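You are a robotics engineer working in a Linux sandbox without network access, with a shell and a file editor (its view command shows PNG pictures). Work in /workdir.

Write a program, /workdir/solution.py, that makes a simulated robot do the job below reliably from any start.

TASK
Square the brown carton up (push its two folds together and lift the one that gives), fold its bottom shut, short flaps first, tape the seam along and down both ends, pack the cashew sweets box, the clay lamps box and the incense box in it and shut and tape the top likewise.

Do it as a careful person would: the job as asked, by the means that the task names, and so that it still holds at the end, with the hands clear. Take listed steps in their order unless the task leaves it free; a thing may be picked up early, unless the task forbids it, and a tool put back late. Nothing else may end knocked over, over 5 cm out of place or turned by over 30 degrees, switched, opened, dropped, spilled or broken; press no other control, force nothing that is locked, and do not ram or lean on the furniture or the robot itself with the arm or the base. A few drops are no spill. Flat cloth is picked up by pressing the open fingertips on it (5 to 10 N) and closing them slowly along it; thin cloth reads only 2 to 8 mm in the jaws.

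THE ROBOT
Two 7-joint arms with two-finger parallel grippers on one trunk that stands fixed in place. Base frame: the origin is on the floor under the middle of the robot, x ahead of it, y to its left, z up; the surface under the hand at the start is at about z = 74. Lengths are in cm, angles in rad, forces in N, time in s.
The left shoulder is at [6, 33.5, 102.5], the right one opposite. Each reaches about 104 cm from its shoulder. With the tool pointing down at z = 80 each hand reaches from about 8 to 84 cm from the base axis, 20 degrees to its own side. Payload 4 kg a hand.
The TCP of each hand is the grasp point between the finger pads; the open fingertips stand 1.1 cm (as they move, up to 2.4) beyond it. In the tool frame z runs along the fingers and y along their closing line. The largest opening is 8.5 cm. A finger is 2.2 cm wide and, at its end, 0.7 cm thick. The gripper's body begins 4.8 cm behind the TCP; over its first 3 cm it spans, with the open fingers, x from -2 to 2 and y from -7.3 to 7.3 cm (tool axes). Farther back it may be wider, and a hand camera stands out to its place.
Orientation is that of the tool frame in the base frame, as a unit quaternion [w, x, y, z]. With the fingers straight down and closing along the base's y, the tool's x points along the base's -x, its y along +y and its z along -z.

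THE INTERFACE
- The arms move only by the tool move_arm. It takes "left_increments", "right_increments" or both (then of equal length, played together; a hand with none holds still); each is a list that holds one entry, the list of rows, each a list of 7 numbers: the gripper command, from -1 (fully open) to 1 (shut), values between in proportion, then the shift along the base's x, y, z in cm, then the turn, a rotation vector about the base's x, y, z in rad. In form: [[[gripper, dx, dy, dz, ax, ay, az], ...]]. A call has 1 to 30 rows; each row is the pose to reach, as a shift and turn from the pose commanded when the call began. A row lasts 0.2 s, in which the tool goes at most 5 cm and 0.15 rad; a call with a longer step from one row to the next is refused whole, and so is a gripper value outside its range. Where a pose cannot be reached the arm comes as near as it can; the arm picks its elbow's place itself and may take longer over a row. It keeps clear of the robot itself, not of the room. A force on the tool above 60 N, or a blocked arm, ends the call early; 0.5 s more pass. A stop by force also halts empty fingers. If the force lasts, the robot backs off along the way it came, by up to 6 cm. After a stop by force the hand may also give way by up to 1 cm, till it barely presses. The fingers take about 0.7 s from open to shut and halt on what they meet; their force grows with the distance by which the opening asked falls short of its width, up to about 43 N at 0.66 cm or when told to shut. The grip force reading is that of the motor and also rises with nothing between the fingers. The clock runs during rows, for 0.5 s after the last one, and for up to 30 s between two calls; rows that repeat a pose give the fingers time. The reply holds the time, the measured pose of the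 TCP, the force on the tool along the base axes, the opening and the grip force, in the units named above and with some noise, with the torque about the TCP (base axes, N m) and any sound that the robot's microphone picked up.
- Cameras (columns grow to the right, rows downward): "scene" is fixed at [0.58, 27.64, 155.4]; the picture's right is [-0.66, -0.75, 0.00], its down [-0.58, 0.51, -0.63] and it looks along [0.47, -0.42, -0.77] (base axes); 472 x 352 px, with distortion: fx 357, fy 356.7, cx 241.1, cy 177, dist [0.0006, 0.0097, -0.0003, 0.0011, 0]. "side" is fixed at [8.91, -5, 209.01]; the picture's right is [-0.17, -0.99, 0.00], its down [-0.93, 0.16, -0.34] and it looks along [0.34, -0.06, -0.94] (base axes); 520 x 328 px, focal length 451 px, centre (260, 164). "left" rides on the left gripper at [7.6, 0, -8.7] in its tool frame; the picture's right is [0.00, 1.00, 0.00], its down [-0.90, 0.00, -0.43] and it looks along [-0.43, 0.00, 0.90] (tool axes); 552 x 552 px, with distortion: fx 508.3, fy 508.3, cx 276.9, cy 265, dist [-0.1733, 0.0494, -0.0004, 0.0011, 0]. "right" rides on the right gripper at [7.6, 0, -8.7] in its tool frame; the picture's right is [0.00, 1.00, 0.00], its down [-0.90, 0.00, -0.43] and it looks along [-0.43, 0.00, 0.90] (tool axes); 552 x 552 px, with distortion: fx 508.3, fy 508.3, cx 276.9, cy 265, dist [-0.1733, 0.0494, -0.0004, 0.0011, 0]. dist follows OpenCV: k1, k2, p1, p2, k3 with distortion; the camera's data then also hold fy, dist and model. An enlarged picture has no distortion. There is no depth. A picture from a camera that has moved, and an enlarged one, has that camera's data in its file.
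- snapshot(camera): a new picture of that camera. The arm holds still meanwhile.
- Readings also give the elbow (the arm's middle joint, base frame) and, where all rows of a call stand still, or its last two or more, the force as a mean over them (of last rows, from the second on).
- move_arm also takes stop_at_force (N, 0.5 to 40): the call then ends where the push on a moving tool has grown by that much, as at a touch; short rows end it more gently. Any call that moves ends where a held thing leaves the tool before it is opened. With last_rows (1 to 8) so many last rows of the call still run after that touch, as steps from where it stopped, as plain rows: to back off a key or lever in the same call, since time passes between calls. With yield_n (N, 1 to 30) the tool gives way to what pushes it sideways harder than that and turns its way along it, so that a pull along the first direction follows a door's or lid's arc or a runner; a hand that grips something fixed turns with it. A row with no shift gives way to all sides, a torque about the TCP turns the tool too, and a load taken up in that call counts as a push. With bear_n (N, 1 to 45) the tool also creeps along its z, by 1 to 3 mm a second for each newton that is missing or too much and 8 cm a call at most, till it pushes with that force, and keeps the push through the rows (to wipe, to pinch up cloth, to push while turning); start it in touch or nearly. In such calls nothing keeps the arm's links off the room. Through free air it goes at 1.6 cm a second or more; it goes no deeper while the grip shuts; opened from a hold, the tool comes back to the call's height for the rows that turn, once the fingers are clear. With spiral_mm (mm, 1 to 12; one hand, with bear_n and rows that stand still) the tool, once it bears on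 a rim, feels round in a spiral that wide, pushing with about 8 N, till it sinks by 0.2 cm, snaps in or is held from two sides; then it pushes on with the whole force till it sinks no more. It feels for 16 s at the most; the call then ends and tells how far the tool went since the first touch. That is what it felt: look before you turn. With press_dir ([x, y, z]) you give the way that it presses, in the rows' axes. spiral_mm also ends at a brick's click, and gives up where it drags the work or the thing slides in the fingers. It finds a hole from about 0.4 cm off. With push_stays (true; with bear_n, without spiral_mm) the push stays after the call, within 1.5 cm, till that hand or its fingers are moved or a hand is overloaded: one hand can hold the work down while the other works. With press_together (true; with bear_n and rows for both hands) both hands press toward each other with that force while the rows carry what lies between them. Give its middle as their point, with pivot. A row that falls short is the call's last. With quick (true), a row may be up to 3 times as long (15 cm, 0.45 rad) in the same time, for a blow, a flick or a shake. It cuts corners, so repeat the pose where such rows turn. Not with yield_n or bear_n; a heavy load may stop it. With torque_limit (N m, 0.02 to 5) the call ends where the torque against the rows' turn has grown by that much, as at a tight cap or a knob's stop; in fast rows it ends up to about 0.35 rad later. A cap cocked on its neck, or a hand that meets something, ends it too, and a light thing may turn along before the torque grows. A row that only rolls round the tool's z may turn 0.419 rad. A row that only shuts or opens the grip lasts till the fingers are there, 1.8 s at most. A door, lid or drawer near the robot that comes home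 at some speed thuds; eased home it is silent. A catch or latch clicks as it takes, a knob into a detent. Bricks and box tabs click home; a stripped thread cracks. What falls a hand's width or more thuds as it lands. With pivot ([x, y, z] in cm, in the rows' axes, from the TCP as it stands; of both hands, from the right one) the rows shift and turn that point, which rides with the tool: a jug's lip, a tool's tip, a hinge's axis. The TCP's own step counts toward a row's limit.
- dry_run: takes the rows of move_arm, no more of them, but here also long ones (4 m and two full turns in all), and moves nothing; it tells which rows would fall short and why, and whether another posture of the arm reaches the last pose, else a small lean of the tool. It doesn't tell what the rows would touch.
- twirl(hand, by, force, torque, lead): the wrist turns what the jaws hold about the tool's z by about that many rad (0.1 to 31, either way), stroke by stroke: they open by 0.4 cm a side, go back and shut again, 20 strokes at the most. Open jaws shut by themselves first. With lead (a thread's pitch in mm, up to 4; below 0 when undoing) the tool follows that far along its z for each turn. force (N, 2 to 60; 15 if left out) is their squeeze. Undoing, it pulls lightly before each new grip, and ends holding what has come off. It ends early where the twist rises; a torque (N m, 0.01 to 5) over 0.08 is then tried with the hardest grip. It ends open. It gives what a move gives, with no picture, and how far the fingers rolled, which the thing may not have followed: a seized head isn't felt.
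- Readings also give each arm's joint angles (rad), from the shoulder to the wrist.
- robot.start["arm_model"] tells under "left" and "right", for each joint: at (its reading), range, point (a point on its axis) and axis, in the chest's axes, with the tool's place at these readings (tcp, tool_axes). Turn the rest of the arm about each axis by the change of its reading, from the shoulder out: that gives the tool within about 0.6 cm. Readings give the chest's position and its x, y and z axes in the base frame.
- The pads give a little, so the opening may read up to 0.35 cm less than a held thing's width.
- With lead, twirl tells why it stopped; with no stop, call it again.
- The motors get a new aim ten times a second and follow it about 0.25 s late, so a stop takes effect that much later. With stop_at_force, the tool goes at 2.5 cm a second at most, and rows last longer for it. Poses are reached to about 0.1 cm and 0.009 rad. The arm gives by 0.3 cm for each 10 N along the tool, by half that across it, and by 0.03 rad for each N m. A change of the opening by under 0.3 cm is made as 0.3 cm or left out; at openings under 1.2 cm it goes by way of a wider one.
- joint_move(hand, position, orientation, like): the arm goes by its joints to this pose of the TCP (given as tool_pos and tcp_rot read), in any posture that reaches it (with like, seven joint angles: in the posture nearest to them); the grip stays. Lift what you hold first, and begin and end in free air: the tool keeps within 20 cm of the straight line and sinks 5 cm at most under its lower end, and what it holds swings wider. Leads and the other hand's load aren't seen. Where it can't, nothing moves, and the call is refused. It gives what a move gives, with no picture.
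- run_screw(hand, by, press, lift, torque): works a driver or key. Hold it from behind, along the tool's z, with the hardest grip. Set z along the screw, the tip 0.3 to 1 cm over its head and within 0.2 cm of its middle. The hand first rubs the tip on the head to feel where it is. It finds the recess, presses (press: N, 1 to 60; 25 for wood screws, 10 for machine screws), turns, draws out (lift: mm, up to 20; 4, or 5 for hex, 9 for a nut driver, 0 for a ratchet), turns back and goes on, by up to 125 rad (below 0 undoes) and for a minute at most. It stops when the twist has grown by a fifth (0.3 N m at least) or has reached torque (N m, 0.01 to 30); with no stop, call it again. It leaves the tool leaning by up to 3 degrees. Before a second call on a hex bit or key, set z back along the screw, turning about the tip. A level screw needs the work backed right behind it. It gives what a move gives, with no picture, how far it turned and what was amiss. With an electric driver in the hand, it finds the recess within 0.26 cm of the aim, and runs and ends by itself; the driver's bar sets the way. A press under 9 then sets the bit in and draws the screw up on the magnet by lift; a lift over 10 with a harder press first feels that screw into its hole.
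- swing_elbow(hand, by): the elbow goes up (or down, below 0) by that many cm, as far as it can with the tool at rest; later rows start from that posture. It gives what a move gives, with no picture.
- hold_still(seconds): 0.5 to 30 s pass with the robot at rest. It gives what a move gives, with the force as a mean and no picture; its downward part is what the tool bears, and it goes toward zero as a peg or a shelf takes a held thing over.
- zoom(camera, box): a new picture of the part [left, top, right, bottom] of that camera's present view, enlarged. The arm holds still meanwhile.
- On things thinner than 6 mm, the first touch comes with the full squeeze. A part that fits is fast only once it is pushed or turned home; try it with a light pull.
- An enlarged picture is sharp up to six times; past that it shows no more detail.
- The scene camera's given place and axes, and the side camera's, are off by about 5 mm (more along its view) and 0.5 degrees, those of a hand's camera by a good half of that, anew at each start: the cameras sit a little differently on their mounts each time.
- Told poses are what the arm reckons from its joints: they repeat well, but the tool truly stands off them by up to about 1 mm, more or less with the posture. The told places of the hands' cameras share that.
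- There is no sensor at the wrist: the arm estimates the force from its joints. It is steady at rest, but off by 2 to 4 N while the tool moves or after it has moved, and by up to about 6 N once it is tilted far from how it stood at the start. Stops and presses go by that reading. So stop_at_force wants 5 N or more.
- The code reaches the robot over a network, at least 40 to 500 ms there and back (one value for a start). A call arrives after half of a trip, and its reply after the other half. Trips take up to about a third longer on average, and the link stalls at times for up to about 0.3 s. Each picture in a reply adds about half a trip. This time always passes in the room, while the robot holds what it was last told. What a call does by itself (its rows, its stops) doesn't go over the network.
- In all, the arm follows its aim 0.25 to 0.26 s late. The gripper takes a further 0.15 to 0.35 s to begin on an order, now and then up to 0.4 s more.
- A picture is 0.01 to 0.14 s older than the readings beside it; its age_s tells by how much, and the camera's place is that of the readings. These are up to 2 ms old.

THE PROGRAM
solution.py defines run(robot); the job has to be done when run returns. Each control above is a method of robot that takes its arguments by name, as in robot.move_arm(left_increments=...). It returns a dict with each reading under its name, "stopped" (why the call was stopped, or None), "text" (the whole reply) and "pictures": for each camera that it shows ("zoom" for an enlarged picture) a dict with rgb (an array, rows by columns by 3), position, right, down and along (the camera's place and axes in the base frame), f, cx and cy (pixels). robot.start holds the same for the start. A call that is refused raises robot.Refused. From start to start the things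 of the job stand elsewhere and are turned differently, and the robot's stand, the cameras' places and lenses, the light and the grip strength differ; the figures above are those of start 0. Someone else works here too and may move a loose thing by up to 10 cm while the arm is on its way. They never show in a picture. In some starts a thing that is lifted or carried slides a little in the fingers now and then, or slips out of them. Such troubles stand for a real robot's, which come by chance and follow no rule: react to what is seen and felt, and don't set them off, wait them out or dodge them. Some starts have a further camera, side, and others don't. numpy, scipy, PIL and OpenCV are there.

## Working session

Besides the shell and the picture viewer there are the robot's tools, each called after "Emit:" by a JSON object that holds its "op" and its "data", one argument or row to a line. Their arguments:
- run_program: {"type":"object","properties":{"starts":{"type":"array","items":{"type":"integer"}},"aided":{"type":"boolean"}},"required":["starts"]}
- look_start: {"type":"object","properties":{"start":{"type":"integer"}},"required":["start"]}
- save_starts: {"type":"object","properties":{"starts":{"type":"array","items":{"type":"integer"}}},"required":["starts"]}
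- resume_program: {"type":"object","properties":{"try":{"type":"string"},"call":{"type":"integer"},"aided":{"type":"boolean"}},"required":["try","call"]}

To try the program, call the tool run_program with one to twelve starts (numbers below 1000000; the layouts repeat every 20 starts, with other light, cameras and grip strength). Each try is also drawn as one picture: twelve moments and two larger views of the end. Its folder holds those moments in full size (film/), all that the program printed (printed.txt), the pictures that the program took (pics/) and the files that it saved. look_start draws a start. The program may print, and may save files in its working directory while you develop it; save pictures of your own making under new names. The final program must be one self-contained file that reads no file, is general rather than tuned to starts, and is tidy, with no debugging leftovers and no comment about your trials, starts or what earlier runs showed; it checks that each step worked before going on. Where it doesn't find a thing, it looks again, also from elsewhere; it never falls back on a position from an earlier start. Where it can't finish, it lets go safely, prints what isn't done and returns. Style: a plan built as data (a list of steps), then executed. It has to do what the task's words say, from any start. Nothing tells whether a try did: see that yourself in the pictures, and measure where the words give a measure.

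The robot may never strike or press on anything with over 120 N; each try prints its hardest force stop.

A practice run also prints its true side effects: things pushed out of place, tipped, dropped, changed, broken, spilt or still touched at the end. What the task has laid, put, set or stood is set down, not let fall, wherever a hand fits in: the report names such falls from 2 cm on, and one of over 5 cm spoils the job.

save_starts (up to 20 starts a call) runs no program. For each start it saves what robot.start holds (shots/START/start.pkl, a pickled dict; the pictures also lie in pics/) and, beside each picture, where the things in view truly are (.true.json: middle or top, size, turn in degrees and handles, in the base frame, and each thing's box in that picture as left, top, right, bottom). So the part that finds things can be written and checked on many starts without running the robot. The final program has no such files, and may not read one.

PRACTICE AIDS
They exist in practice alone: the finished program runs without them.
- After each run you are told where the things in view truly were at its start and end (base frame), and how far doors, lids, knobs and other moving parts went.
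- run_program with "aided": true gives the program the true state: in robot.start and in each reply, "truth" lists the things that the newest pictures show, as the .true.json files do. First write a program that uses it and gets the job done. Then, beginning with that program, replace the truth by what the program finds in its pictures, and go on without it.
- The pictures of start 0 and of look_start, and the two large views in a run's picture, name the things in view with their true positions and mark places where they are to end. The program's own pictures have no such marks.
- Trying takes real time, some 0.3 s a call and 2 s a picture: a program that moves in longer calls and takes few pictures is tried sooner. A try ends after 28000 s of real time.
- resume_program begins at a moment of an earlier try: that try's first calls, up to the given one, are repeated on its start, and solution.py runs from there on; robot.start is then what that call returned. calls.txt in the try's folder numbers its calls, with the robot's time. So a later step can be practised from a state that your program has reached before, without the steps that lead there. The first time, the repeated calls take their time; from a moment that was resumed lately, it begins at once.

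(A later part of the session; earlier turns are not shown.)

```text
truly, parts that move: brown carton back wall turns from 90 (shut) to 0 (open) degrees: 178 at the start, 45.9 to 178 on the way, 90.3 at the end; brown carton right wall turns from 90 (shut) to 0 (open) degrees: 2 at the start, 2 to 134.1 on the way, 89.7 at the end; brown carton back bottom flap turns from 90 (shut) to 0 (open) degrees: 0 at the start, -1.4 to 90.3 on the way, 90 at the end; brown carton back top flap turns from 90 (shut) to 0 (open) degrees: 0 at the start, -0.3 to 90.3 on the way, 90.2 at the end; brown carton right bottom flap turns from 90 (shut) to 0 (open) degrees: -0 at the start, -0 to 98.6 on the way, 89.7 at the end; brown carton right top flap turns from 90 (shut) to 0 (open) degrees: -0 at the start, -0 to 98.7 on the way, 89.9 at the end; brown carton left top flap turns from 90 (shut) to 0 (open) degrees: 0 at the start, 0 to 90 on the way, 89.9 at the end; brown carton left wall turns from 90 (shut) to 0 (open) degrees: 2 at the start, 2 to 134.1 on the way, 89.7 at the end
put the tape gun back after the top: the tape gun slipped out of the fingers
The carton is packed and taped.

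start 141: the program ran to its end; ended at 837 s after 344 calls; force stops 0; side effects: none; picture: runs/082_start141/film.png
truly, at the start (base frame, cm): brown carton middle [40.1, -16.2, 74.2], turned -65.0 degrees; cashew sweets box middle [32.2, 14.6, 75.7], turned -78.0 degrees; brown carton inside top [36.0, -18.1, 82.8], turned -65.0 degrees; clay lamps box middle [43.4, 11.9, 75.9], turned -61.0 degrees; incense box middle [56.7, 13.3, 75.2], turned -124.0 degrees; brown carton back top flap middle [55.7, -27.8, 75.2], turned to 0.0 degrees (shut 90.0, open 0.0); brown carton back wall middle [47.2, -31.7, 75.2], turned to 178.0 degrees (shut 90.0, open 0.0); brown carton front top flap middle [48.6, -12.3, 74.2], turned to 0.0 degrees (shut 90.0, open 0.0); brown carton left top flap middle [46.8, -9.3, 74.9], turned to 0.0 degrees (shut 90.0, open 0.0); brown carton left wall middle [38.6, -13.0, 74.9], turned to 2.0 degrees (shut 90.0, open 0.0); brown carton back bottom flap middle [38.7, -35.6, 75.2], turned to 0.0 degrees (shut 90.0, open 0.0); brown carton front bottom flap middle [31.6, -20.1, 74.2], turned to 0.0 degrees (shut 90.0, open 0.0); brown carton left bottom flap middle [30.5, -16.8, 74.9], turned to 0.0 degrees (shut 90.0, open 0.0); carton leaflet middle [75.9, -23.0, 87.3], turned -78.0 degrees; red tape gun middle [43.9, -55.6, 76.9], turned 10.0 degrees
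truly, at the end (base frame, cm): brown carton middle [51.7, -10.3, 79.2], turned -92.0 degrees; cashew sweets box middle [42.6, -18.7, 76.4], turned -2.0 degrees; brown carton inside top [43.0, -10.0, 74.8], turned -92.0 degrees; clay lamps box middle [42.9, -5.3, 76.6], turned -2.0 degrees; incense box middle [42.8, -11.8, 75.7], turned 178.0 degrees; brown carton right top flap middle [42.7, -17.9, 83.9], turned to 90.0 degrees (shut 90.0, open 0.0); brown carton left top flap middle [43.3, -2.1, 83.9], turned to 90.0 degrees (shut 90.0, open 0.0); brown carton right wall middle [42.5, -22.2, 79.2], turned to 89.6 degrees (shut 90.0, open 0.0); brown carton left wall middle [43.4, 2.2, 79.2], turned to 89.6 degrees (shut 90.0, open 0.0); red tape gun middle [44.0, -55.5, 76.9], turned 10.0 degrees; brown carton back top flap middle [38.6, -9.9, 84.3], turned to 90.2 degrees (shut 90.0, open 0.0); brown carton front top flap middle [47.3, -10.1, 84.3], turned to 90.2 degrees (shut 90.0, open 0.0); brown carton left bottom flap middle [43.3, -2.1, 74.5], turned to 89.7 degrees (shut 90.0, open 0.0); brown carton back wall middle [34.3, -9.7, 79.2], turned to 90.4 degrees (shut 90.0, open 0.0); brown carton back bottom flap middle [38.6, -9.9, 74.2], turned to 90.0 degrees (shut 90.0, open 0.0); brown carton front bottom flap middle [47.3, -10.1, 74.2], turned to 90.0 degrees (shut 90.0, open 0.0)
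truly, parts that move: brown carton back top flap turns from 90 (shut) to 0 (open) degrees: 0 at the start, 0 to 90.3 on the way, 90.2 at the end; brown carton back wall turns from 90 (shut) to 0 (open) degrees: 178 at the start, 45.4 to 178 on the way, 90.4 at the end; brown carton front top flap turns from 90 (shut) to 0 (open) degrees: 0 at the start, -1.6 to 90.3 on the way, 90.2 at the end; brown carton left top flap turns from 90 (shut) to 0 (open) degrees: 0 at the start, 0 to 90 on the way, 90 at the end; brown carton left wall turns from 90 (shut) to 0 (open) degrees: 2 at the start, 2 to 134.6 on the way, 89.6 at the end; brown carton back bottom flap turns from 90 (shut) to 0 (open) degrees: 0 at the start, -1.5 to 90.3 on the way, 90 at the end; brown carton front bottom flap turns from 90 (shut) to 0 (open) degrees: 0 at the start, -0.6 to 90.3 on the way, 90 at the end; brown carton left bottom flap turns from 90 (shut) to 0 (open) degrees: 0 at the start, 0 to 90 on the way, 89.7 at the end
The carton is packed and taped.

start 142: the program ran to its end; ended at 703 s after 346 calls; force stops 0; side effects: none; picture: runs/082_start142/film.png
truly, at the start (base frame, cm): brown carton middle [45.9, -14.9, 74.2], turned -92.0 degrees; cashew sweets box middle [41.8, 14.9, 75.7], turned -55.0 degrees; brown carton inside top [41.5, -14.7, 82.8], turned -92.0 degrees; clay lamps box middle [57.6, 9.3, 75.9], turned -94.0 degrees; incense box middle [73.8, 2.5, 75.2], turned -87.0 degrees; brown carton back wall middle [45.4, -31.8, 75.2], turned to 178.0 degrees (shut 90.0, open 0.0); brown carton back top flap middle [54.8, -32.1, 75.2], turned to 0.0 degrees (shut 90.0, open 0.0); brown carton back bottom flap middle [36.0, -31.6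, 75.2], turned to 0.0 degrees (shut 90.0, open 0.0); brown carton left wall middle [46.0, -11.3, 74.9], turned to 2.0 degrees (shut 90.0, open 0.0); brown carton front top flap middle [55.3, -15.1, 74.2], turned to 0.0 degrees (shut 90.0, open 0.0); brown carton left top flap middle [55.0, -11.6, 74.9], turned to 0.0 degrees (shut 90.0, open 0.0); brown carton front bottom flap middle [36.5, -14.6, 74.2], turned to 0.0 degrees (shut 90.0, open 0.0); brown carton left bottom flap middle [37.0, -11.1, 74.9], turned to 0.0 degrees (shut 90.0, open 0.0); red tape gun middle [53.9, -55.6, 76.9], turned 10.0 degrees
truly, at the end (base frame, cm): brown carton middle [54.9, -10.5, 79.2], turned -93.0 degrees; cashew sweets box middle [45.9, -19.0, 76.4], turned -3.0 degrees; brown carton inside top [46.2, -10.1, 74.8], turned -93.0 degrees; clay lamps box middle [46.3, -5.6, 76.6], turned -3.0 degrees; incense box middle [46.1, -12.0, 75.7], turned -2.0 degrees; brown carton left top flap middle [46.6, -2.4, 83.9], turned to 90.0 degrees (shut 90.0, open 0.0); brown carton right top flap middle [45.8, -18.1, 83.9], turned to 90.0 degrees (shut 90.0, open 0.0); brown carton left wall middle [46.7, 1.9, 79.2], turned to 89.3 degrees (shut 90.0, open 0.0); brown carton right wall middle [45.6, -22.4, 79.2], turned to 89.3 degrees (shut 90.0, open 0.0); brown carton back top flap middle [41.8, -10.1, 84.3], turned to 90.2 degrees (shut 90.0, open 0.0); brown carton front top flap middle [50.6, -10.3, 84.3], turned to 90.2 degrees (shut 90.0, open 0.0); brown carton left bottom flap middle [46.6, -2.4, 74.5], turned to 89.7 degrees (shut 90.0, open 0.0); red tape gun middle [54.2, -55.6, 76.9], turned 10.0 degrees; brown carton back wall middle [37.5, -10.0, 79.2], turned to 90.7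 degrees (shut 90.0, open 0.0); brown carton back bottom flap middle [41.8, -10.1, 74.2], turned to 90.0 degrees (shut 90.0, open 0.0); brown carton front bottom flap middle [50.5, -10.3, 74.2], turned to 90.0 degrees (shut 90.0, open 0.0)
truly, parts that move: brown carton back wall turns from 90 (shut) to 0 (open) degrees: 178 at the start, 45.6 to 178 on the way, 90.7 at the end; brown carton back top flap turns from 90 (shut) to 0 (open) degrees: 0 at the start, -0.1 to 90.3 on the way, 90.2 at the end; brown carton back bottom flap turns from 90 (shut) to 0 (open) degrees: 0 at the start, -1.4 to 90.3 on the way, 90 at the end; brown carton left wall turns from 90 (shut) to 0 (open) degrees: 2 at the start, 2 to 134.4 on the way, 89.3 at the end; brown carton front top flap turns from 90 (shut) to 0 (open) degrees: 0 at the start, -0.8 to 90.3 on the way, 90.2 at the end; brown carton left top flap turns from 90 (shut) to 0 (open) degrees: 0 at the start, 0 to 90 on the way, 90 at the end; brown carton front bottom flap turns from 90 (shut) to 0 (open) degrees: 0 at the start, -3.6 to 90.3 on the way, 90 at the end; brown carton left bottom flap turns from 90 (shut) to 0 (open) degrees: 0 at the start, 0 to 94.6 on the way, 89.7 at the end
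The carton is packed and taped.

start 143: the program ran to its end; ended at 895 s after 379 calls; force stops 0; side effects: none; picture: runs/082_start143/film.png
truly, at the start (base frame, cm): brown carton middle [45.3, -13.4, 74.2], turned -116.0 degrees; cashew sweets box middle [30.7, 21.1, 75.7], turned 53.0 degrees; brown carton inside top [41.3, -11.4, 82.8], turned -116.0 degrees; clay lamps box middle [42.5, 15.7, 75.9], turned -79.0 degrees; incense box middle [60.7, 7.0, 75.2], turned -154.0 degrees; brown carton left top flap middle [54.9, -14.2, 74.9], turned to 0.0 degrees (shut 90.0, open 0.0); brown carton front top flap middle [53.7, -17.5, 74.2], turned to 0.0 degrees (shut 90.0, open 0.0); brown carton left wall middle [46.8, -10.2, 74.9], turned to 2.0 degrees (shut 90.0, open 0.0); brown carton back top flap middle [46.2, -32.8, 75.2], turned to 0.0 degrees (shut 90.0, open 0.0); brown carton back wall middle [37.8, -28.7, 75.2], turned to 178.0 degrees (shut 90.0, open 0.0); brown carton left bottom flap middle [38.7, -6.3, 74.9], turned to 0.0 degrees (shut 90.0, open 0.0); brown carton front bottom flap middle [36.8, -9.3, 74.2], turned to 0.0 degrees (shut 90.0, open 0.0); carton leaflet middle [77.3, -27.8, 87.3], turned -79.0 degrees; brown carton back bottom flap middle [29.4, -24.5, 75.2], turned to 0.0 degrees (shut 90.0, open 0.0)
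truly, at the end (base frame, cm): brown carton middle [51.5, -10.7, 79.2], turned -93.0 degrees; cashew sweets box middle [42.2, -19.1, 76.4], turned -1.0 degrees; brown carton inside top [42.8, -10.3, 74.8], turned -93.0 degrees; clay lamps box middle [43.1, -5.8, 76.6], turned -3.0 degrees; incense box middle [42.8, -12.4, 75.8], turned 177.0 degrees; brown carton right top flap middle [42.4, -18.2, 83.9], turned to 90.0 degrees (shut 90.0, open 0.0); brown carton left top flap middle [43.2, -2.4, 83.9], turned to 90.0 degrees (shut 90.0, open 0.0); brown carton right wall middle [42.2, -22.5, 79.2], turned to 89.6 degrees (shut 90.0, open 0.0); brown carton left wall middle [43.4, 1.9, 79.2], turned to 89.6 degrees (shut 90.0, open 0.0); red tape gun middle [43.8, -55.7, 76.9], turned 12.0 degrees; brown carton back top flap middle [38.4, -10.1, 84.3], turned to 90.2 degrees (shut 90.0, open 0.0); brown carton front top flap middle [47.2, -10.5, 84.3], turned to 90.2 degrees (shut 90.0, open 0.0); brown carton left bottom flap middle [43.2, -2.4, 74.5], turned to 89.7 degrees (shut 90.0, open 0.0); brown carton back wall middle [34.1, -9.9, 79.2], turned to 90.4 degrees (shut 90.0, open 0.0); brown carton back bottom flap middle [38.4, -10.1, 74.2], turned to 90.0 degrees (shut 90.0, open 0.0); brown carton front bottom flap middle [47.2, -10.5, 74.2], turned to 90.0 degrees (shut 90.0, open 0.0)
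truly, parts that move: brown carton left top flap turns from 90 (shut) to 0 (open) degrees: 0 at the start, 0 to 90 on the way, 90 at the end; brown carton front top flap turns from 90 (shut) to 0 (open) degrees: 0 at the start, -2.1 to 90.3 on the way, 90.2 at the end; brown carton left wall turns from 90 (shut) to 0 (open) degrees: 2 at the start, 2 to 134 on the way, 89.6 at the end; brown carton back top flap turns from 90 (shut) to 0 (open) degrees: 0 at the start, -0.3 to 90.3 on the way, 90.2 at the end; brown carton back wall turns from 90 (shut) to 0 (open) degrees: 178 at the start, 46 to 178 on the way, 90.4 at the end; brown carton left bottom flap turns from 90 (shut) to 0 (open) degrees: 0 at the start, 0 to 90 on the way, 89.7 at the end; brown carton front bottom flap turns from 90 (shut) to 0 (open) degrees: 0 at the start, 0 to 90.3 on the way, 90 at the end; brown carton back bottom flap turns from 90 (shut) to 0 (open) degrees: 0 at the start, -1.4 to 90.3 on the way, 90 at the end
clear the work site: the cashew sweets box slipped out of the fingers
clear the work site: the fingers met something above the cashew sweets box
take the tape gun for the bottom: the tape gun slipped out of the fingers
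The carton is packed and taped.
```

```bash
cd /workdir && cp dev/main.py dev/final_v3.py; python3 dev/verify.py v/ver1.png 082_start13{2,3,4,5}; python3 dev/verify.py v/ver2.png 082_start13{6,7,8,9}; python3 dev/verify.py v/ver3.png 082_start14{0,1,2,3}
```

```text
/workdir/runs/082_start132 [204, 387] [205, 388] 284
/workdir/runs/082_start133 [217, 400] [218, 401] 296
/workdir/runs/082_start134 [232, 410] [233, 411] 310
/workdir/runs/082_start135 [206, 399] [207, 400] 298
/workdir/runs/082_start136 [222, 404] [223, 405] 303
/workdir/runs/082_start137 [219, 401] [220, 402] 300
/workdir/runs/082_start138 [210, 394] [211, 395] 290
/workdir/runs/082_start139 [212, 389] [213, 390] 291
/workdir/runs/082_start140 [216, 421] [217, 422] 297
/workdir/runs/082_start141 [216, 396] [217, 397] 293
/workdir/runs/082_start142 [215, 395] [216, 396] 296
/workdir/runs/082_start143 [250, 430] [251, 431] 330
```

View /workdir/v/ver1.png

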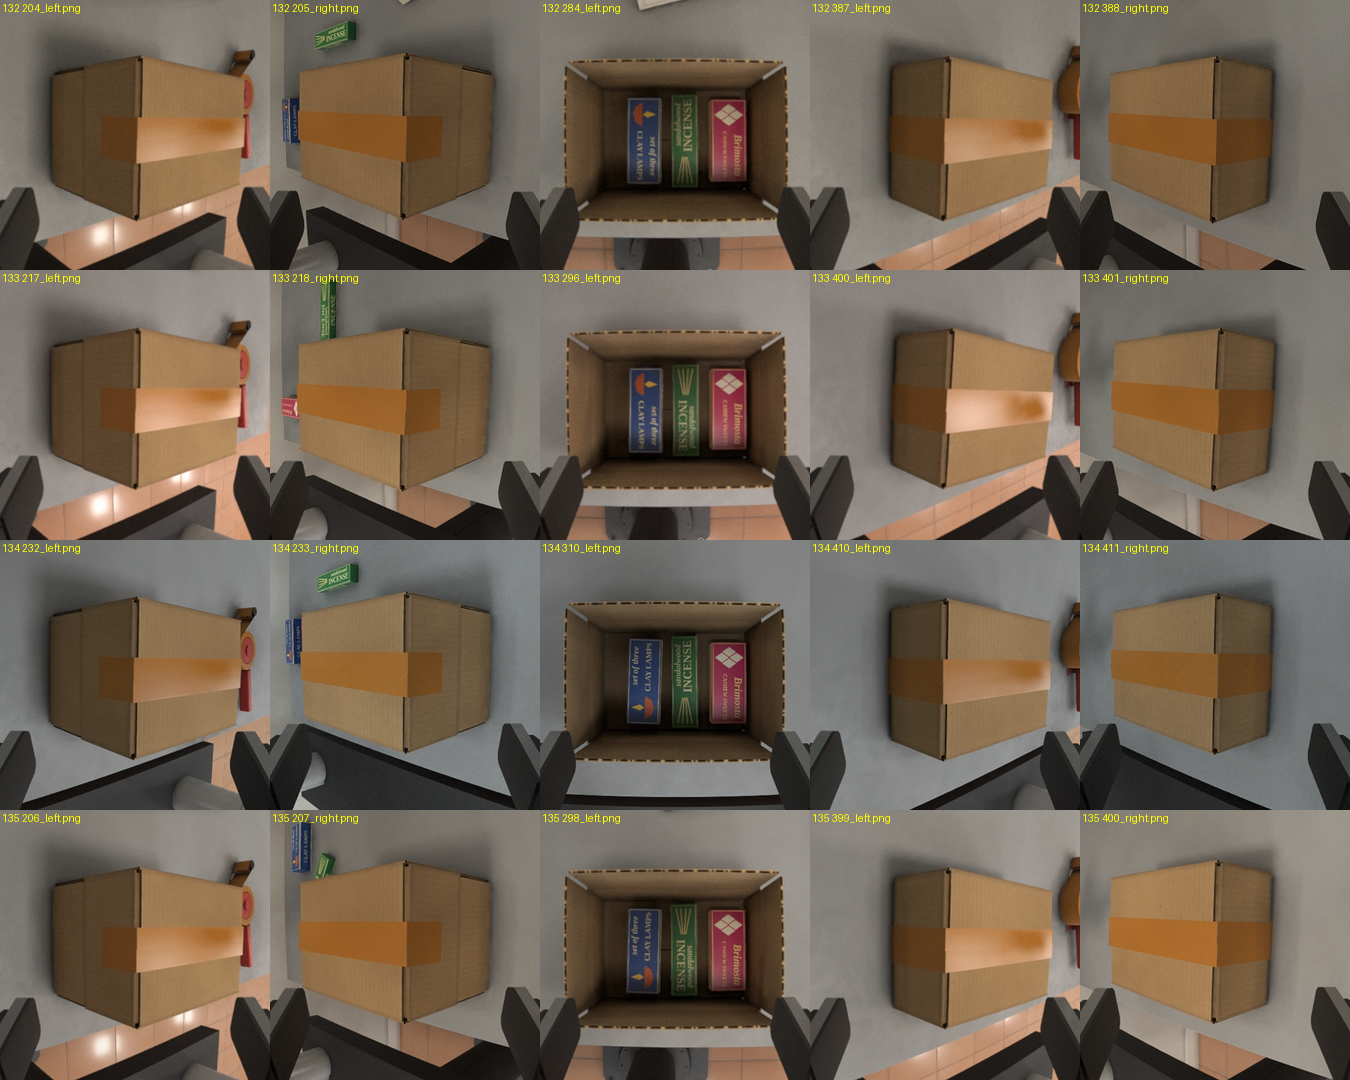

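View /workdir/v/ver2.png

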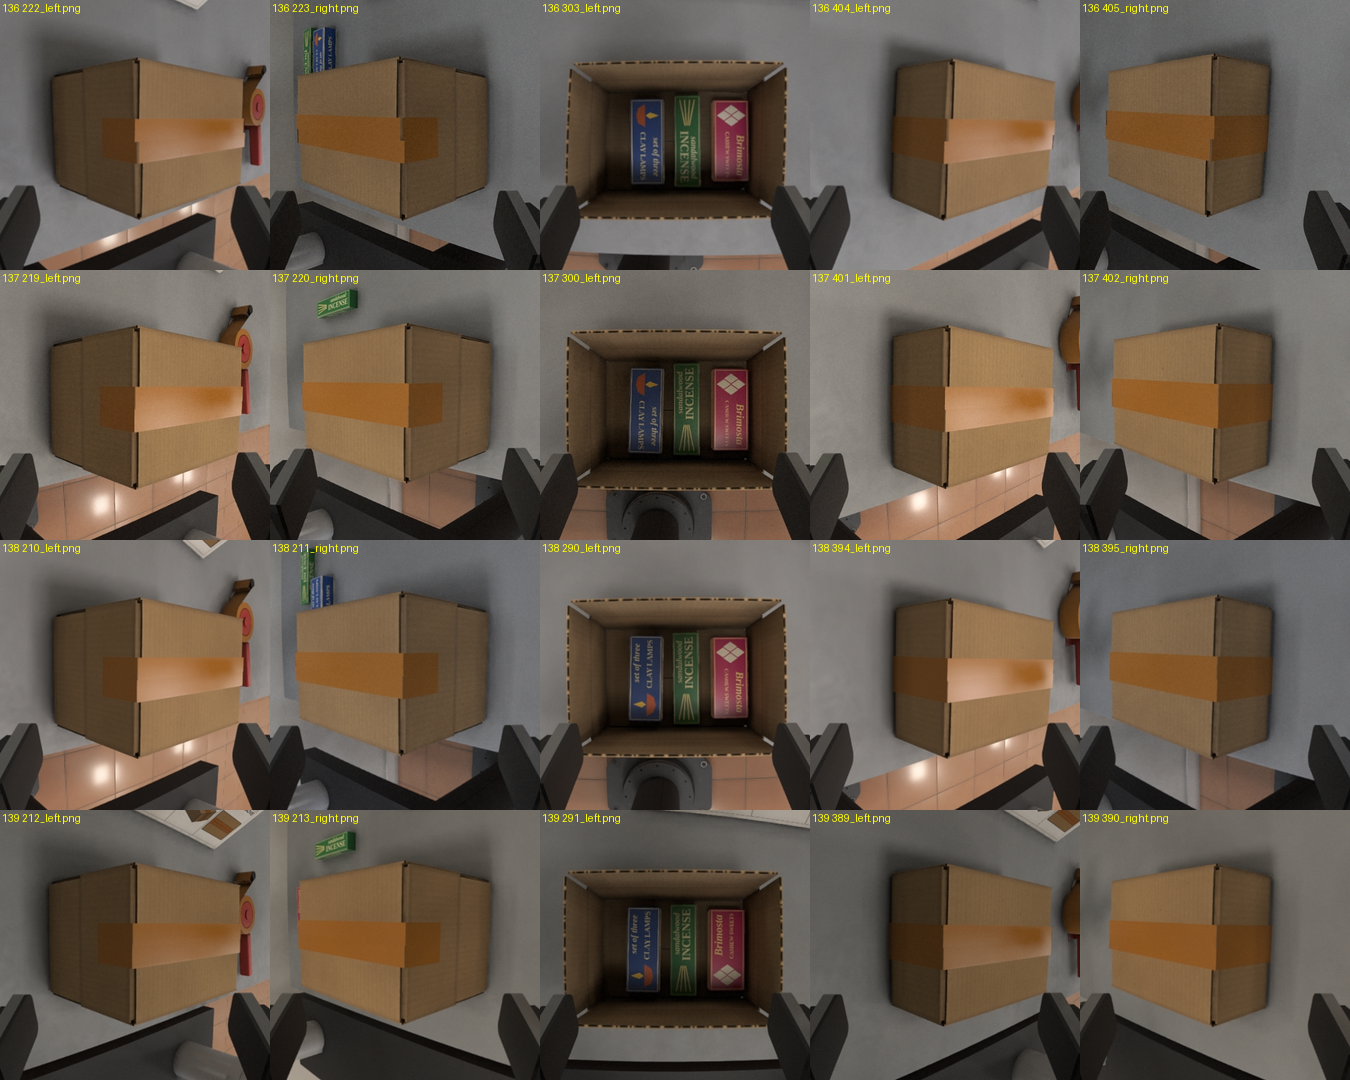

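View /workdir/v/ver3.png

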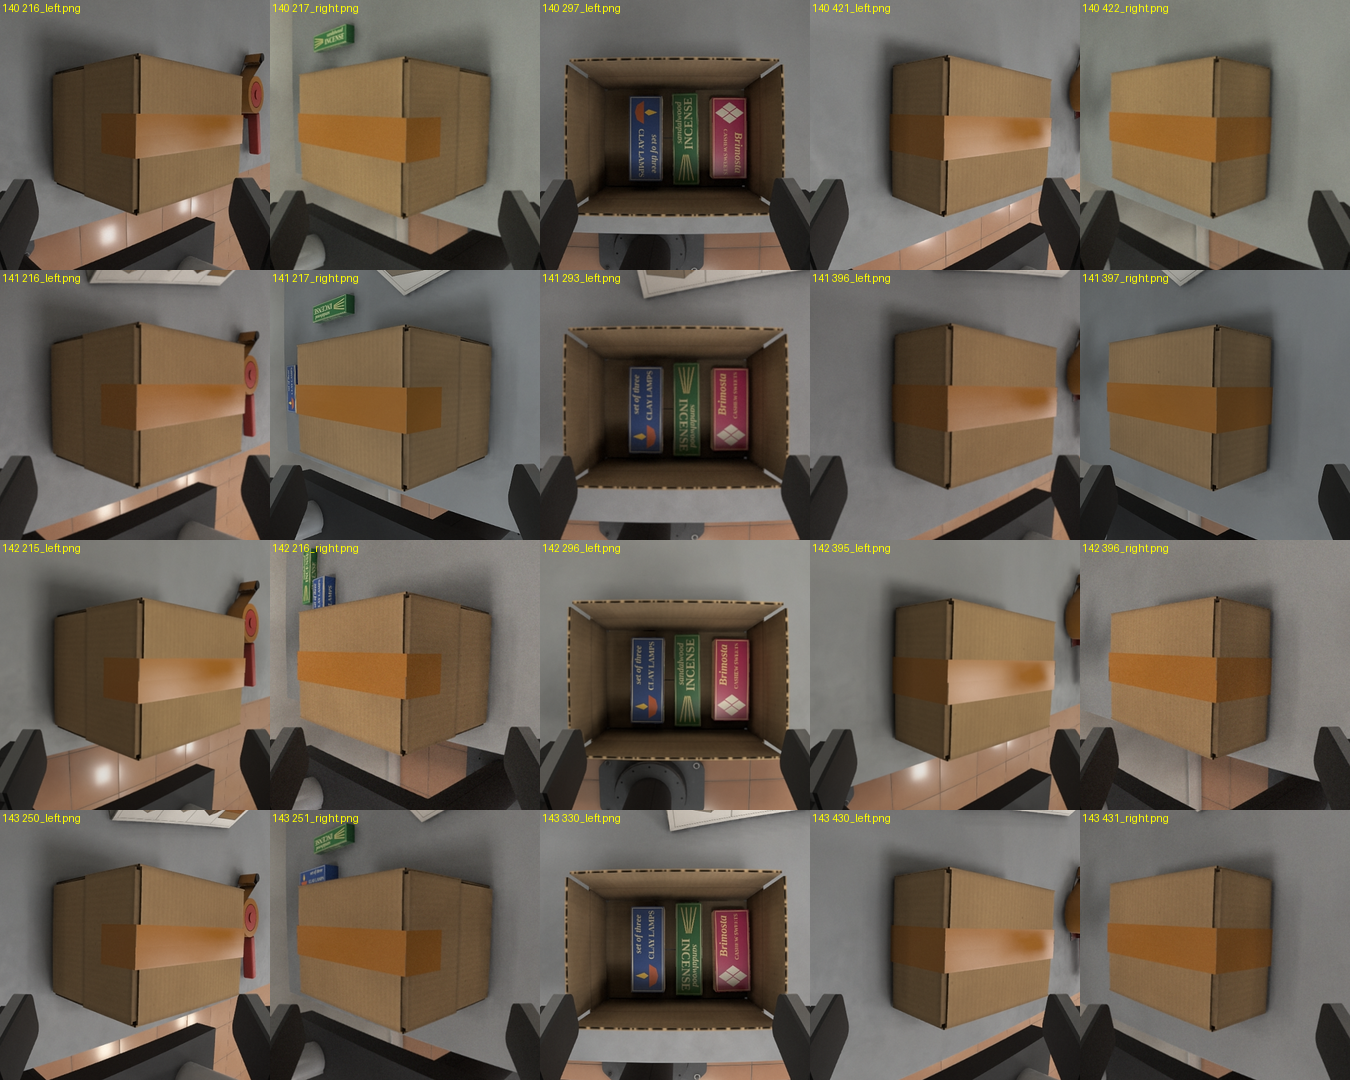

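Emit:
{"op": "run_program", "data": {
  "starts": [144,145,146,147,148,149,150,151,31337,260404,700219,950012]
}}

```text
start 144: the program ran to its end; ended at 816 s after 365 calls; force stops 0; side effects: none; picture: runs/083_start144/film.png
truly, at the start (base frame, cm): brown carton middle [46.4, -15.9, 74.2], turned -7.0 degrees; cashew sweets box middle [39.9, 23.5, 75.7], turned -108.0 degrees; brown carton inside top [45.8, -20.3, 82.8], turned -7.0 degrees; clay lamps box middle [51.5, 13.5, 75.9], turned 64.0 degrees; incense box middle [71.3, 14.9, 75.2], turned -1.0 degrees; brown carton left bottom flap middle [41.8, -24.4, 74.9], turned to 0.0 degrees (shut 90.0, open 0.0); brown carton front bottom flap middle [45.2, -25.2, 74.2], turned to 0.0 degrees (shut 90.0, open 0.0); brown carton left wall middle [42.9, -15.5, 74.9], turned to 2.0 degrees (shut 90.0, open 0.0); brown carton back bottom flap middle [62.1, -27.3, 75.2], turned to 0.0 degrees (shut 90.0, open 0.0); brown carton back wall middle [63.2, -18.0, 75.2], turned to 178.0 degrees (shut 90.0, open 0.0); brown carton right bottom flap middle [65.6, -27.3, 74.5], turned to -0.0 degrees (shut 90.0, open 0.0); brown carton left top flap middle [44.0, -6.6, 74.9], turned to 0.0 degrees (shut 90.0, open 0.0); brown carton front top flap middle [47.5, -6.6, 74.2], turned to 0.0 degrees (shut 90.0, open 0.0); brown carton back top flap middle [64.4, -8.7, 75.2], turned to 0.0 degrees (shut 90.0, open 0.0); red tape gun middle [53.9, -55.6, 76.9], turned 10.0 degrees; carton leaflet middle [86.7, -31.1, 87.3], turned -91.0 degrees
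truly, at the end (base frame, cm): brown carton middle [55.0, -10.8, 79.2], turned -93.0 degrees; cashew sweets box middle [46.1, -18.7, 76.4], turned -1.0 degrees; brown carton inside top [46.3, -10.4, 74.8], turned -93.0 degrees; clay lamps box middle [46.4, -5.4, 76.6], turned -2.0 degrees; incense box middle [46.1, -11.9, 75.8], turned -2.0 degrees; brown carton right top flap middle [46.1, -18.0, 83.9], turned to 89.9 degrees (shut 90.0, open 0.0); brown carton left top flap middle [46.6, -2.2, 83.9], turned to 89.9 degrees (shut 90.0, open 0.0); brown carton right wall middle [45.7, -22.3, 79.2], turned to 91.7 degrees (shut 90.0, open 0.0); brown carton left wall middle [46.9, 2.1, 79.2], turned to 91.7 degrees (shut 90.0, open 0.0); brown carton back top flap middle [42.0, -9.6, 84.3], turned to 90.2 degrees (shut 90.0, open 0.0); brown carton front top flap middle [50.7, -10.6, 84.3], turned to 90.2 degrees (shut 90.0, open 0.0); brown carton left bottom flap middle [46.6, -2.2, 74.5], turned to 89.7 degrees (shut 90.0, open 0.0); red tape gun middle [54.1, -55.3, 76.9], turned 10.0 degrees; brown carton back wall middle [37.7, -9.4, 79.2], turned to 88.3 degrees (shut 90.0, open 0.0); brown carton back bottom flap middle [42.0, -9.6, 74.2], turned to 90.0 degrees (shut 90.0, open 0.0); brown carton front bottom flap middle [50.7, -10.6, 74.2], turned to 90.0 degrees (shut 90.0, open 0.0)
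truly, parts that move: brown carton left bottom flap turns from 90 (shut) to 0 (open) degrees: 0 at the start, 0 to 94.4 on the way, 89.7 at the end; brown carton front bottom flap turns from 90 (shut) to 0 (open) degrees: 0 at the start, -2.9 to 90.3 on the way, 90 at the end; brown carton left wall turns from 90 (shut) to 0 (open) degrees: 2 at the start, 2 to 134.4 on the way, 91.7 at the end; brown carton back bottom flap turns from 90 (shut) to 0 (open) degrees: 0 at the start, -1.4 to 90.3 on the way, 90 at the end; brown carton back wall turns from 90 (shut) to 0 (open) degrees: 178 at the start, 45.6 to 178 on the way, 88.3 at the end; brown carton right bottom flap turns from 90 (shut) to 0 (open) degrees: -0 at the start, -0.1 to 99 on the way, 89.7 at the end; brown carton left top flap turns from 90 (shut) to 0 (open) degrees: 0 at the start, 0 to 90 on the way, 89.9 at the end; brown carton front top flap turns from 90 (shut) to 0 (open) degrees: 0 at the start, -0.7 to 90.3 on the way, 90.2 at the end
clear the work site: the clay lamps box is not between the fingers
The carton is packed and taped.

start 145: the program ran to its end; ended at 797 s after 339 calls; force stops 0; side effects: none; picture: runs/083_start145/film.png
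truly, at the start (base frame, cm): brown carton middle [40.8, -17.3, 74.2], turned -109.0 degrees; cashew sweets box middle [27.4, 13.7, 75.7], turned -60.0 degrees; brown carton inside top [36.6, -15.9, 82.8], turned -109.0 degrees; clay lamps box middle [37.4, 5.0, 75.9], turned -89.0 degrees; incense box middle [47.5, 12.6, 75.2], turned -105.0 degrees; brown carton back top flap middle [44.1, -36.5, 75.2], turned to 0.0 degrees (shut 90.0, open 0.0); brown carton right top flap middle [42.5, -39.7, 74.5], turned to -0.0 degrees (shut 90.0, open 0.0); brown carton back wall middle [35.2, -33.4, 75.2], turned to 178.0 degrees (shut 90.0, open 0.0); brown carton right wall middle [34.0, -36.7, 74.5], turned to 2.0 degrees (shut 90.0, open 0.0); brown carton front top flap middle [49.7, -20.4, 74.2], turned to 0.0 degrees (shut 90.0, open 0.0); carton leaflet middle [69.5, -20.3, 87.3], turned -107.0 degrees; brown carton left top flap middle [50.4, -17.0, 74.9], turned to 0.0 degrees (shut 90.0, open 0.0); red tape gun middle [38.9, -60.6, 76.9], turned 10.0 degrees; brown carton back bottom flap middle [26.3, -30.3, 75.2], turned to 0.0 degrees (shut 90.0, open 0.0); brown carton left wall middle [42.0, -14.0, 74.9], turned to 2.0 degrees (shut 90.0, open 0.0); brown carton front bottom flap middle [31.9, -14.3, 74.2], turned to 0.0 degrees (shut 90.0, open 0.0)
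truly, at the end (base frame, cm): brown carton middle [46.7, -10.7, 79.2], turned -93.0 degrees; cashew sweets box middle [37.6, -18.9, 76.4], turned -2.0 degrees; brown carton inside top [38.0, -10.3, 74.8], turned -93.0 degrees; clay lamps box middle [38.1, -5.3, 76.6], turned -4.0 degrees; incense box middle [38.0, -11.8, 75.7], turned -2.0 degrees; brown carton right top flap middle [37.6, -18.2, 83.9], turned to 90.0 degrees (shut 90.0, open 0.0); brown carton left top flap middle [38.4, -2.5, 83.9], turned to 90.0 degrees (shut 90.0, open 0.0); brown carton right wall middle [37.5, -22.5, 79.2], turned to 89.6 degrees (shut 90.0, open 0.0); brown carton left wall middle [38.6, 1.8, 79.2], turned to 89.6 degrees (shut 90.0, open 0.0); brown carton back top flap middle [33.7, -10.2, 84.3], turned to 90.2 degrees (shut 90.0, open 0.0); brown carton front top flap middle [42.4, -10.5, 84.3], turned to 90.2 degrees (shut 90.0, open 0.0); brown carton left bottom flap middle [38.4, -2.5, 74.5], turned to 89.7 degrees (shut 90.0, open 0.0); red tape gun middle [39.0, -60.6, 76.9], turned 11.0 degrees; brown carton back wall middle [29.3, -10.0, 79.2], turned to 90.4 degrees (shut 90.0, open 0.0); brown carton back bottom flap middle [33.7, -10.2, 74.2], turned to 90.0 degrees (shut 90.0, open 0.0); brown carton front bottom flap middle [42.4, -10.5, 74.2], turned to 90.0 degrees (shut 90.0, open 0.0)
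truly, parts that move: brown carton back top flap turns from 90 (shut) to 0 (open) degrees: 0 at the start, -0.5 to 90.3 on the way, 90.2 at the end; brown carton right top flap turns from 90 (shut) to 0 (open) degrees: -0 at the start, -0 to 98.1 on the way, 90 at the end; brown carton back wall turns from 90 (shut) to 0 (open) degrees: 178 at the start, 45.7 to 178 on the way, 90.4 at the end; brown carton right wall turns from 90 (shut) to 0 (open) degrees: 2 at the start, 2 to 134.3 on the way, 89.6 at the end; brown carton front top flap turns from 90 (shut) to 0 (open) degrees: 0 at the start, -0.6 to 90.3 on the way, 90.2 at the end; brown carton left top flap turns from 90 (shut) to 0 (open) degrees: 0 at the start, 0 to 90 on the way, 90 at the end; brown carton back bottom flap turns from 90 (shut) to 0 (open) degrees: 0 at the start, -1.4 to 90.3 on the way, 90 at the end; brown carton left wall turns from 90 (shut) to 0 (open) degrees: 2 at the start, 2 to 134.3 on the way, 89.6 at the end
The carton is packed and taped.

start 146: the program ran to its end; ended at 692 s after 344 calls; force stops 0; side effects: none; picture: runs/083_start146/film.png
truly, at the start (base frame, cm): brown carton middle [42.8, -15.0, 74.2], turned -64.0 degrees; cashew sweets box middle [35.2, 16.2, 75.7], turned 87.0 degrees; brown carton inside top [38.8, -16.9, 82.8], turned -64.0 degrees; clay lamps box middle [44.3, 9.6, 75.9], turned -92.0 degrees; incense box middle [57.4, 11.7, 75.2], turned 20.0 degrees; brown carton back wall middle [50.1, -30.3, 75.2], turned to 178.0 degrees (shut 90.0, open 0.0); brown carton back top flap middle [58.6, -26.2, 75.2], turned to 0.0 degrees (shut 90.0, open 0.0); brown carton back bottom flap middle [41.7, -34.3, 75.2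], turned to 0.0 degrees (shut 90.0, open 0.0); brown carton left top flap middle [49.4, -7.9, 74.9], turned to 0.0 degrees (shut 90.0, open 0.0); red tape gun middle [43.9, -60.6, 76.9], turned 10.0 degrees; brown carton left wall middle [41.3, -11.8, 74.9], turned to 2.0 degrees (shut 90.0, open 0.0); brown carton front top flap middle [51.3, -10.9, 74.2], turned to 0.0 degrees (shut 90.0, open 0.0); carton leaflet middle [81.6, -24.7, 87.3], turned -87.0 degrees; brown carton left bottom flap middle [33.2, -15.7, 74.9], turned to 0.0 degrees (shut 90.0, open 0.0); brown carton front bottom flap middle [34.3, -19.0, 74.2], turned to 0.0 degrees (shut 90.0, open 0.0)
truly, at the end (base frame, cm): brown carton middle [51.7, -10.3, 79.2], turned -93.0 degrees; cashew sweets box middle [42.5, -18.7, 76.4], turned 178.0 degrees; brown carton inside top [43.0, -9.9, 74.8], turned -93.0 degrees; clay lamps box middle [43.1, -5.4, 76.6], turned -3.0 degrees; incense box middle [42.8, -11.9, 75.8], turned -3.0 degrees; brown carton left top flap middle [43.4, -2.1, 83.9], turned to 90.0 degrees (shut 90.0, open 0.0); brown carton right top flap middle [42.6, -17.8, 83.9], turned to 90.0 degrees (shut 90.0, open 0.0); brown carton left wall middle [43.6, 2.2, 79.2], turned to 89.6 degrees (shut 90.0, open 0.0); brown carton right wall middle [42.4, -22.1, 79.2], turned to 89.6 degrees (shut 90.0, open 0.0); brown carton back top flap middle [38.6, -9.8, 84.3], turned to 90.2 degrees (shut 90.0, open 0.0); brown carton front top flap middle [47.4, -10.1, 84.3], turned to 90.2 degrees (shut 90.0, open 0.0); brown carton left bottom flap middle [43.4, -2.1, 74.5], turned to 89.7 degrees (shut 90.0, open 0.0); brown carton back wall middle [34.3, -9.6, 79.2], turned to 90.4 degrees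 (shut 90.0, open 0.0); red tape gun middle [44.0, -60.7, 76.9], turned 10.0 degrees; brown carton back bottom flap middle [38.6, -9.8, 74.2], turned to 90.0 degrees (shut 90.0, open 0.0); brown carton front bottom flap middle [47.4, -10.1, 74.2], turned to 90.0 degrees (shut 90.0, open 0.0)
truly, parts that move: brown carton back wall turns from 90 (shut) to 0 (open) degrees: 178 at the start, 45.7 to 178 on the way, 90.4 at the end; brown carton back top flap turns from 90 (shut) to 0 (open) degrees: 0 at the start, 0 to 90.3 on the way, 90.2 at the end; brown carton back bottom flap turns from 90 (shut) to 0 (open) degrees: 0 at the start, -1.4 to 90.3 on the way, 90 at the end; brown carton left top flap turns from 90 (shut) to 0 (open) degrees: 0 at the start, 0 to 90 on the way, 90 at the end; brown carton left wall turns from 90 (shut) to 0 (open) degrees: 2 at the start, 2 to 134.3 on the way, 89.6 at the end; brown carton front top flap turns from 90 (shut) to 0 (open) degrees: 0 at the start, -1.2 to 90.3 on the way, 90.2 at the end; brown carton left bottom flap turns from 90 (shut) to 0 (open) degrees: 0 at the start, 0 to 90 on the way, 89.7 at the end; brown carton front bottom flap turns from 90 (shut) to 0 (open) degrees: 0 at the start, 0 to 90.3 on the way, 90 at the end
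The carton is packed and taped.

start 147: the program ran to its end; ended at 759 s after 344 calls; force stops 0; side effects: none; picture: runs/083_start147/film.png
truly, at the start (base frame, cm): brown carton middle [43.9, -15.2, 74.2], turned -85.0 degrees; cashew sweets box middle [32.3, 13.5, 75.7], turned -102.0 degrees; brown carton inside top [39.5, -15.6, 82.8], turned -85.0 degrees; clay lamps box middle [43.6, 14.7, 75.9], turned -98.0 degrees; incense box middle [58.7, 16.4, 75.2], turned -18.0 degrees; brown carton back wall middle [45.4, -32.2, 75.2], turned to 178.0 degrees (shut 90.0, open 0.0); brown carton back top flap middle [54.7, -31.4, 75.2], turned to 0.0 degrees (shut 90.0, open 0.0); brown carton back bottom flap middle [36.0, -33.0, 75.2], turned to 0.0 degrees (shut 90.0, open 0.0); brown carton front top flap middle [53.2, -14.4, 74.2], turned to 0.0 degrees (shut 90.0, open 0.0); brown carton left wall middle [43.6, -11.7, 74.9], turned to 2.0 degrees (shut 90.0, open 0.0); brown carton left top flap middle [52.6, -11.0, 74.9], turned to 0.0 degrees (shut 90.0, open 0.0); brown carton front bottom flap middle [34.5, -16.1, 74.2], turned to 0.0 degrees (shut 90.0, open 0.0); brown carton left bottom flap middle [34.6, -12.5, 74.9], turned to 0.0 degrees (shut 90.0, open 0.0); carton leaflet middle [79.1, -30.3, 87.3], turned -97.0 degrees; red tape gun middle [43.9, -55.6, 76.9], turned 10.0 degrees
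truly, at the end (base frame, cm): brown carton middle [51.7, -10.6, 79.2], turned -93.0 degrees; cashew sweets box middle [42.5, -19.1, 76.4], turned -3.0 degrees; brown carton inside top [43.0, -10.2, 74.8], turned -93.0 degrees; clay lamps box middle [43.3, -5.8, 76.6], turned -4.0 degrees; incense box middle [42.8, -12.2, 75.7], turned -2.0 degrees; brown carton right top flap middle [42.6, -18.1, 83.9], turned to 90.0 degrees (shut 90.0, open 0.0); brown carton left top flap middle [43.4, -2.4, 83.9], turned to 90.0 degrees (shut 90.0, open 0.0); brown carton right wall middle [42.4, -22.4, 79.2], turned to 89.7 degrees (shut 90.0, open 0.0); brown carton left wall middle [43.6, 2.0, 79.2], turned to 89.7 degrees (shut 90.0, open 0.0); red tape gun middle [43.8, -55.1, 76.9], turned 10.0 degrees; brown carton back top flap middle [38.7, -10.0, 84.3], turned to 90.2 degrees (shut 90.0, open 0.0); brown carton front top flap middle [47.4, -10.4, 84.3], turned to 90.2 degrees (shut 90.0, open 0.0); brown carton left bottom flap middle [43.4, -2.4, 74.5], turned to 89.7 degrees (shut 90.0, open 0.0); brown carton back wall middle [34.3, -9.8, 79.2], turned to 90.3 degrees (shut 90.0, open 0.0); brown carton back bottom flap middle [38.7, -10.0, 74.2], turned to 90.0 degrees (shut 90.0, open 0.0); brown carton front bottom flap middle [47.4, -10.4, 74.2], turned to 90.0 degrees (shut 90.0, open 0.0)
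truly, parts that move: brown carton back wall turns from 90 (shut) to 0 (open) degrees: 178 at the start, 45.6 to 178 on the way, 90.3 at the end; brown carton back top flap turns from 90 (shut) to 0 (open) degrees: 0 at the start, -0.1 to 90.3 on the way, 90.2 at the end; brown carton back bottom flap turns from 90 (shut) to 0 (open) degrees: 0 at the start, -1.5 to 90.3 on the way, 90 at the end; brown carton front top flap turns from 90 (shut) to 0 (open) degrees: 0 at the start, -0.8 to 90.3 on the way, 90.2 at the end; brown carton left wall turns from 90 (shut) to 0 (open) degrees: 2 at the start, 2 to 134.4 on the way, 89.7 at the end; brown carton left top flap turns from 90 (shut) to 0 (open) degrees: 0 at the start, 0 to 90 on the way, 90 at the end; brown carton front bottom flap turns from 90 (shut) to 0 (open) degrees: 0 at the start, -2.8 to 90.3 on the way, 90 at the end; brown carton left bottom flap turns from 90 (shut) to 0 (open) degrees: 0 at the start, 0 to 94 on the way, 89.7 at the end
The carton is packed and taped.

start 148: the program ran to its end; ended at 776 s after 342 calls; force stops 0; side effects: none; picture: runs/083_start148/film.png
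truly, at the start (base frame, cm): brown carton middle [57.7, -19.6, 74.2], turned -78.0 degrees; cashew sweets box middle [45.3, 2.2, 75.7], turned -39.0 degrees; brown carton inside top [53.3, -20.6, 82.8], turned -78.0 degrees; clay lamps box middle [48.7, 17.5, 75.9], turned 151.0 degrees; incense box middle [67.1, 9.6, 75.2], turned -179.0 degrees; brown carton back bottom flap middle [52.2, -38.3, 75.2], turned to 0.0 degrees (shut 90.0, open 0.0); brown carton front bottom flap middle [48.5, -21.7, 74.2], turned to 0.0 degrees (shut 90.0, open 0.0); brown carton left bottom flap middle [48.1, -18.2, 74.9], turned to 0.0 degrees (shut 90.0, open 0.0); brown carton right bottom flap middle [53.3, -41.6, 74.5], turned to -0.0 degrees (shut 90.0, open 0.0); brown carton back wall middle [61.3, -36.2, 75.2], turned to 178.0 degrees (shut 90.0, open 0.0); brown carton left wall middle [56.9, -16.2, 74.9], turned to 2.0 degrees (shut 90.0, open 0.0); brown carton right wall middle [62.1, -39.7, 74.5], turned to 2.0 degrees (shut 90.0, open 0.0); brown carton left top flap middle [65.7, -14.3, 74.9], turned to 0.0 degrees (shut 90.0, open 0.0); brown carton back top flap middle [70.5, -34.2, 75.2], turned to 0.0 degrees (shut 90.0, open 0.0); brown carton front top flap middle [66.8, -17.6, 74.2], turned to 0.0 degrees (shut 90.0, open 0.0); brown carton right top flap middle [70.9, -37.7, 74.5], turned to -0.0 degrees (shut 90.0, open 0.0)
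truly, at the end (base frame, cm): brown carton middle [59.8, -10.5, 79.2], turned -93.0 degrees; cashew sweets box middle [50.6, -19.1, 76.4], turned -2.0 degrees; brown carton inside top [51.2, -10.1, 74.8], turned -93.0 degrees; clay lamps box middle [51.2, -5.8, 76.6], turned 178.0 degrees; incense box middle [51.0, -12.3, 75.8], turned 178.0 degrees; brown carton left top flap middle [51.5, -2.3, 83.9], turned to 89.9 degrees (shut 90.0, open 0.0); brown carton right top flap middle [50.8, -18.0, 83.9], turned to 89.9 degrees (shut 90.0, open 0.0); brown carton left wall middle [51.7, 2.0, 79.2], turned to 89.7 degrees (shut 90.0, open 0.0); brown carton right wall middle [50.6, -22.3, 79.2], turned to 89.7 degrees (shut 90.0, open 0.0); brown carton back top flap middle [46.8, -10.0, 84.3], turned to 90.2 degrees (shut 90.0, open 0.0); brown carton front top flap middle [55.5, -10.3, 84.3], turned to 90.2 degrees (shut 90.0, open 0.0); brown carton left bottom flap middle [51.5, -2.3, 74.5], turned to 89.7 degrees (shut 90.0, open 0.0); brown carton back wall middle [42.5, -9.8, 79.2], turned to 90.3 degrees (shut 90.0, open 0.0); red tape gun middle [59.3, -60.6, 76.9], turned 11.0 degrees; brown carton back bottom flap middle [46.8, -10.0, 74.2], turned to 90.0 degrees (shut 90.0, open 0.0); brown carton front bottom flap middle [55.5, -10.3, 74.2], turned to 90.0 degrees (shut 90.0, open 0.0)
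truly, parts that move: brown carton back bottom flap turns from 90 (shut) to 0 (open) degrees: 0 at the start, -1.4 to 90.3 on the way, 90 at the end; brown carton front bottom flap turns from 90 (shut) to 0 (open) degrees: 0 at the start, -0.8 to 90.3 on the way, 90 at the end; brown carton left bottom flap turns from 90 (shut) to 0 (open) degrees: 0 at the start, 0 to 90 on the way, 89.7 at the end; brown carton right bottom flap turns from 90 (shut) to 0 (open) degrees: -0 at the start, -0 to 97.2 on the way, 89.7 at the end; brown carton back wall turns from 90 (shut) to 0 (open) degrees: 178 at the start, 46.3 to 178 on the way, 90.3 at the end; brown carton left wall turns from 90 (shut) to 0 (open) degrees: 2 at the start, 2 to 133.7 on the way, 89.7 at the end; brown carton right wall turns from 90 (shut) to 0 (open) degrees: 2 at the start, 2 to 133.7 on the way, 89.7 at the end; brown carton left top flap turns from 90 (shut) to 0 (open) degrees: 0 at the start, 0 to 90 on the way, 89.9 at the end
The carton is packed and taped.

start 149: the program ran to its end; ended at 712 s after 357 calls; force stops 0; side effects: none; picture: runs/083_start149/film.png
truly, at the start (base frame, cm): brown carton middle [50.0, -20.4, 74.2], turned -89.0 degrees; cashew sweets box middle [36.0, 3.8, 75.7], turned -113.0 degrees; brown carton inside top [45.5, -20.5, 82.8], turned -89.0 degrees; clay lamps box middle [48.5, 19.9, 75.9], turned 72.0 degrees; incense box middle [60.7, 13.7, 75.2], turned 125.0 degrees; brown carton back top flap middle [59.5, -37.3, 75.2], turned to 0.0 degrees (shut 90.0, open 0.0); brown carton right top flap middle [59.2, -40.8, 74.5], turned to -0.0 degrees (shut 90.0, open 0.0); brown carton back wall middle [50.2, -37.4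, 75.2], turned to 178.0 degrees (shut 90.0, open 0.0); brown carton right wall middle [50.2, -41.0, 74.5], turned to 2.0 degrees (shut 90.0, open 0.0); brown carton back bottom flap middle [40.8, -37.5, 75.2], turned to 0.0 degrees (shut 90.0, open 0.0); brown carton right bottom flap middle [41.2, -41.1, 74.5], turned to -0.0 degrees (shut 90.0, open 0.0); red tape gun middle [48.9, -60.6, 76.9], turned 10.0 degrees; brown carton front top flap middle [59.3, -20.3, 74.2], turned to 0.0 degrees (shut 90.0, open 0.0); brown carton left top flap middle [58.9, -16.8, 74.9], turned to 0.0 degrees (shut 90.0, open 0.0); brown carton left wall middle [49.9, -16.9, 74.9], turned to 2.0 degrees (shut 90.0, open 0.0); brown carton front bottom flap middle [40.6, -20.6, 74.2], turned to 0.0 degrees (shut 90.0, open 0.0)
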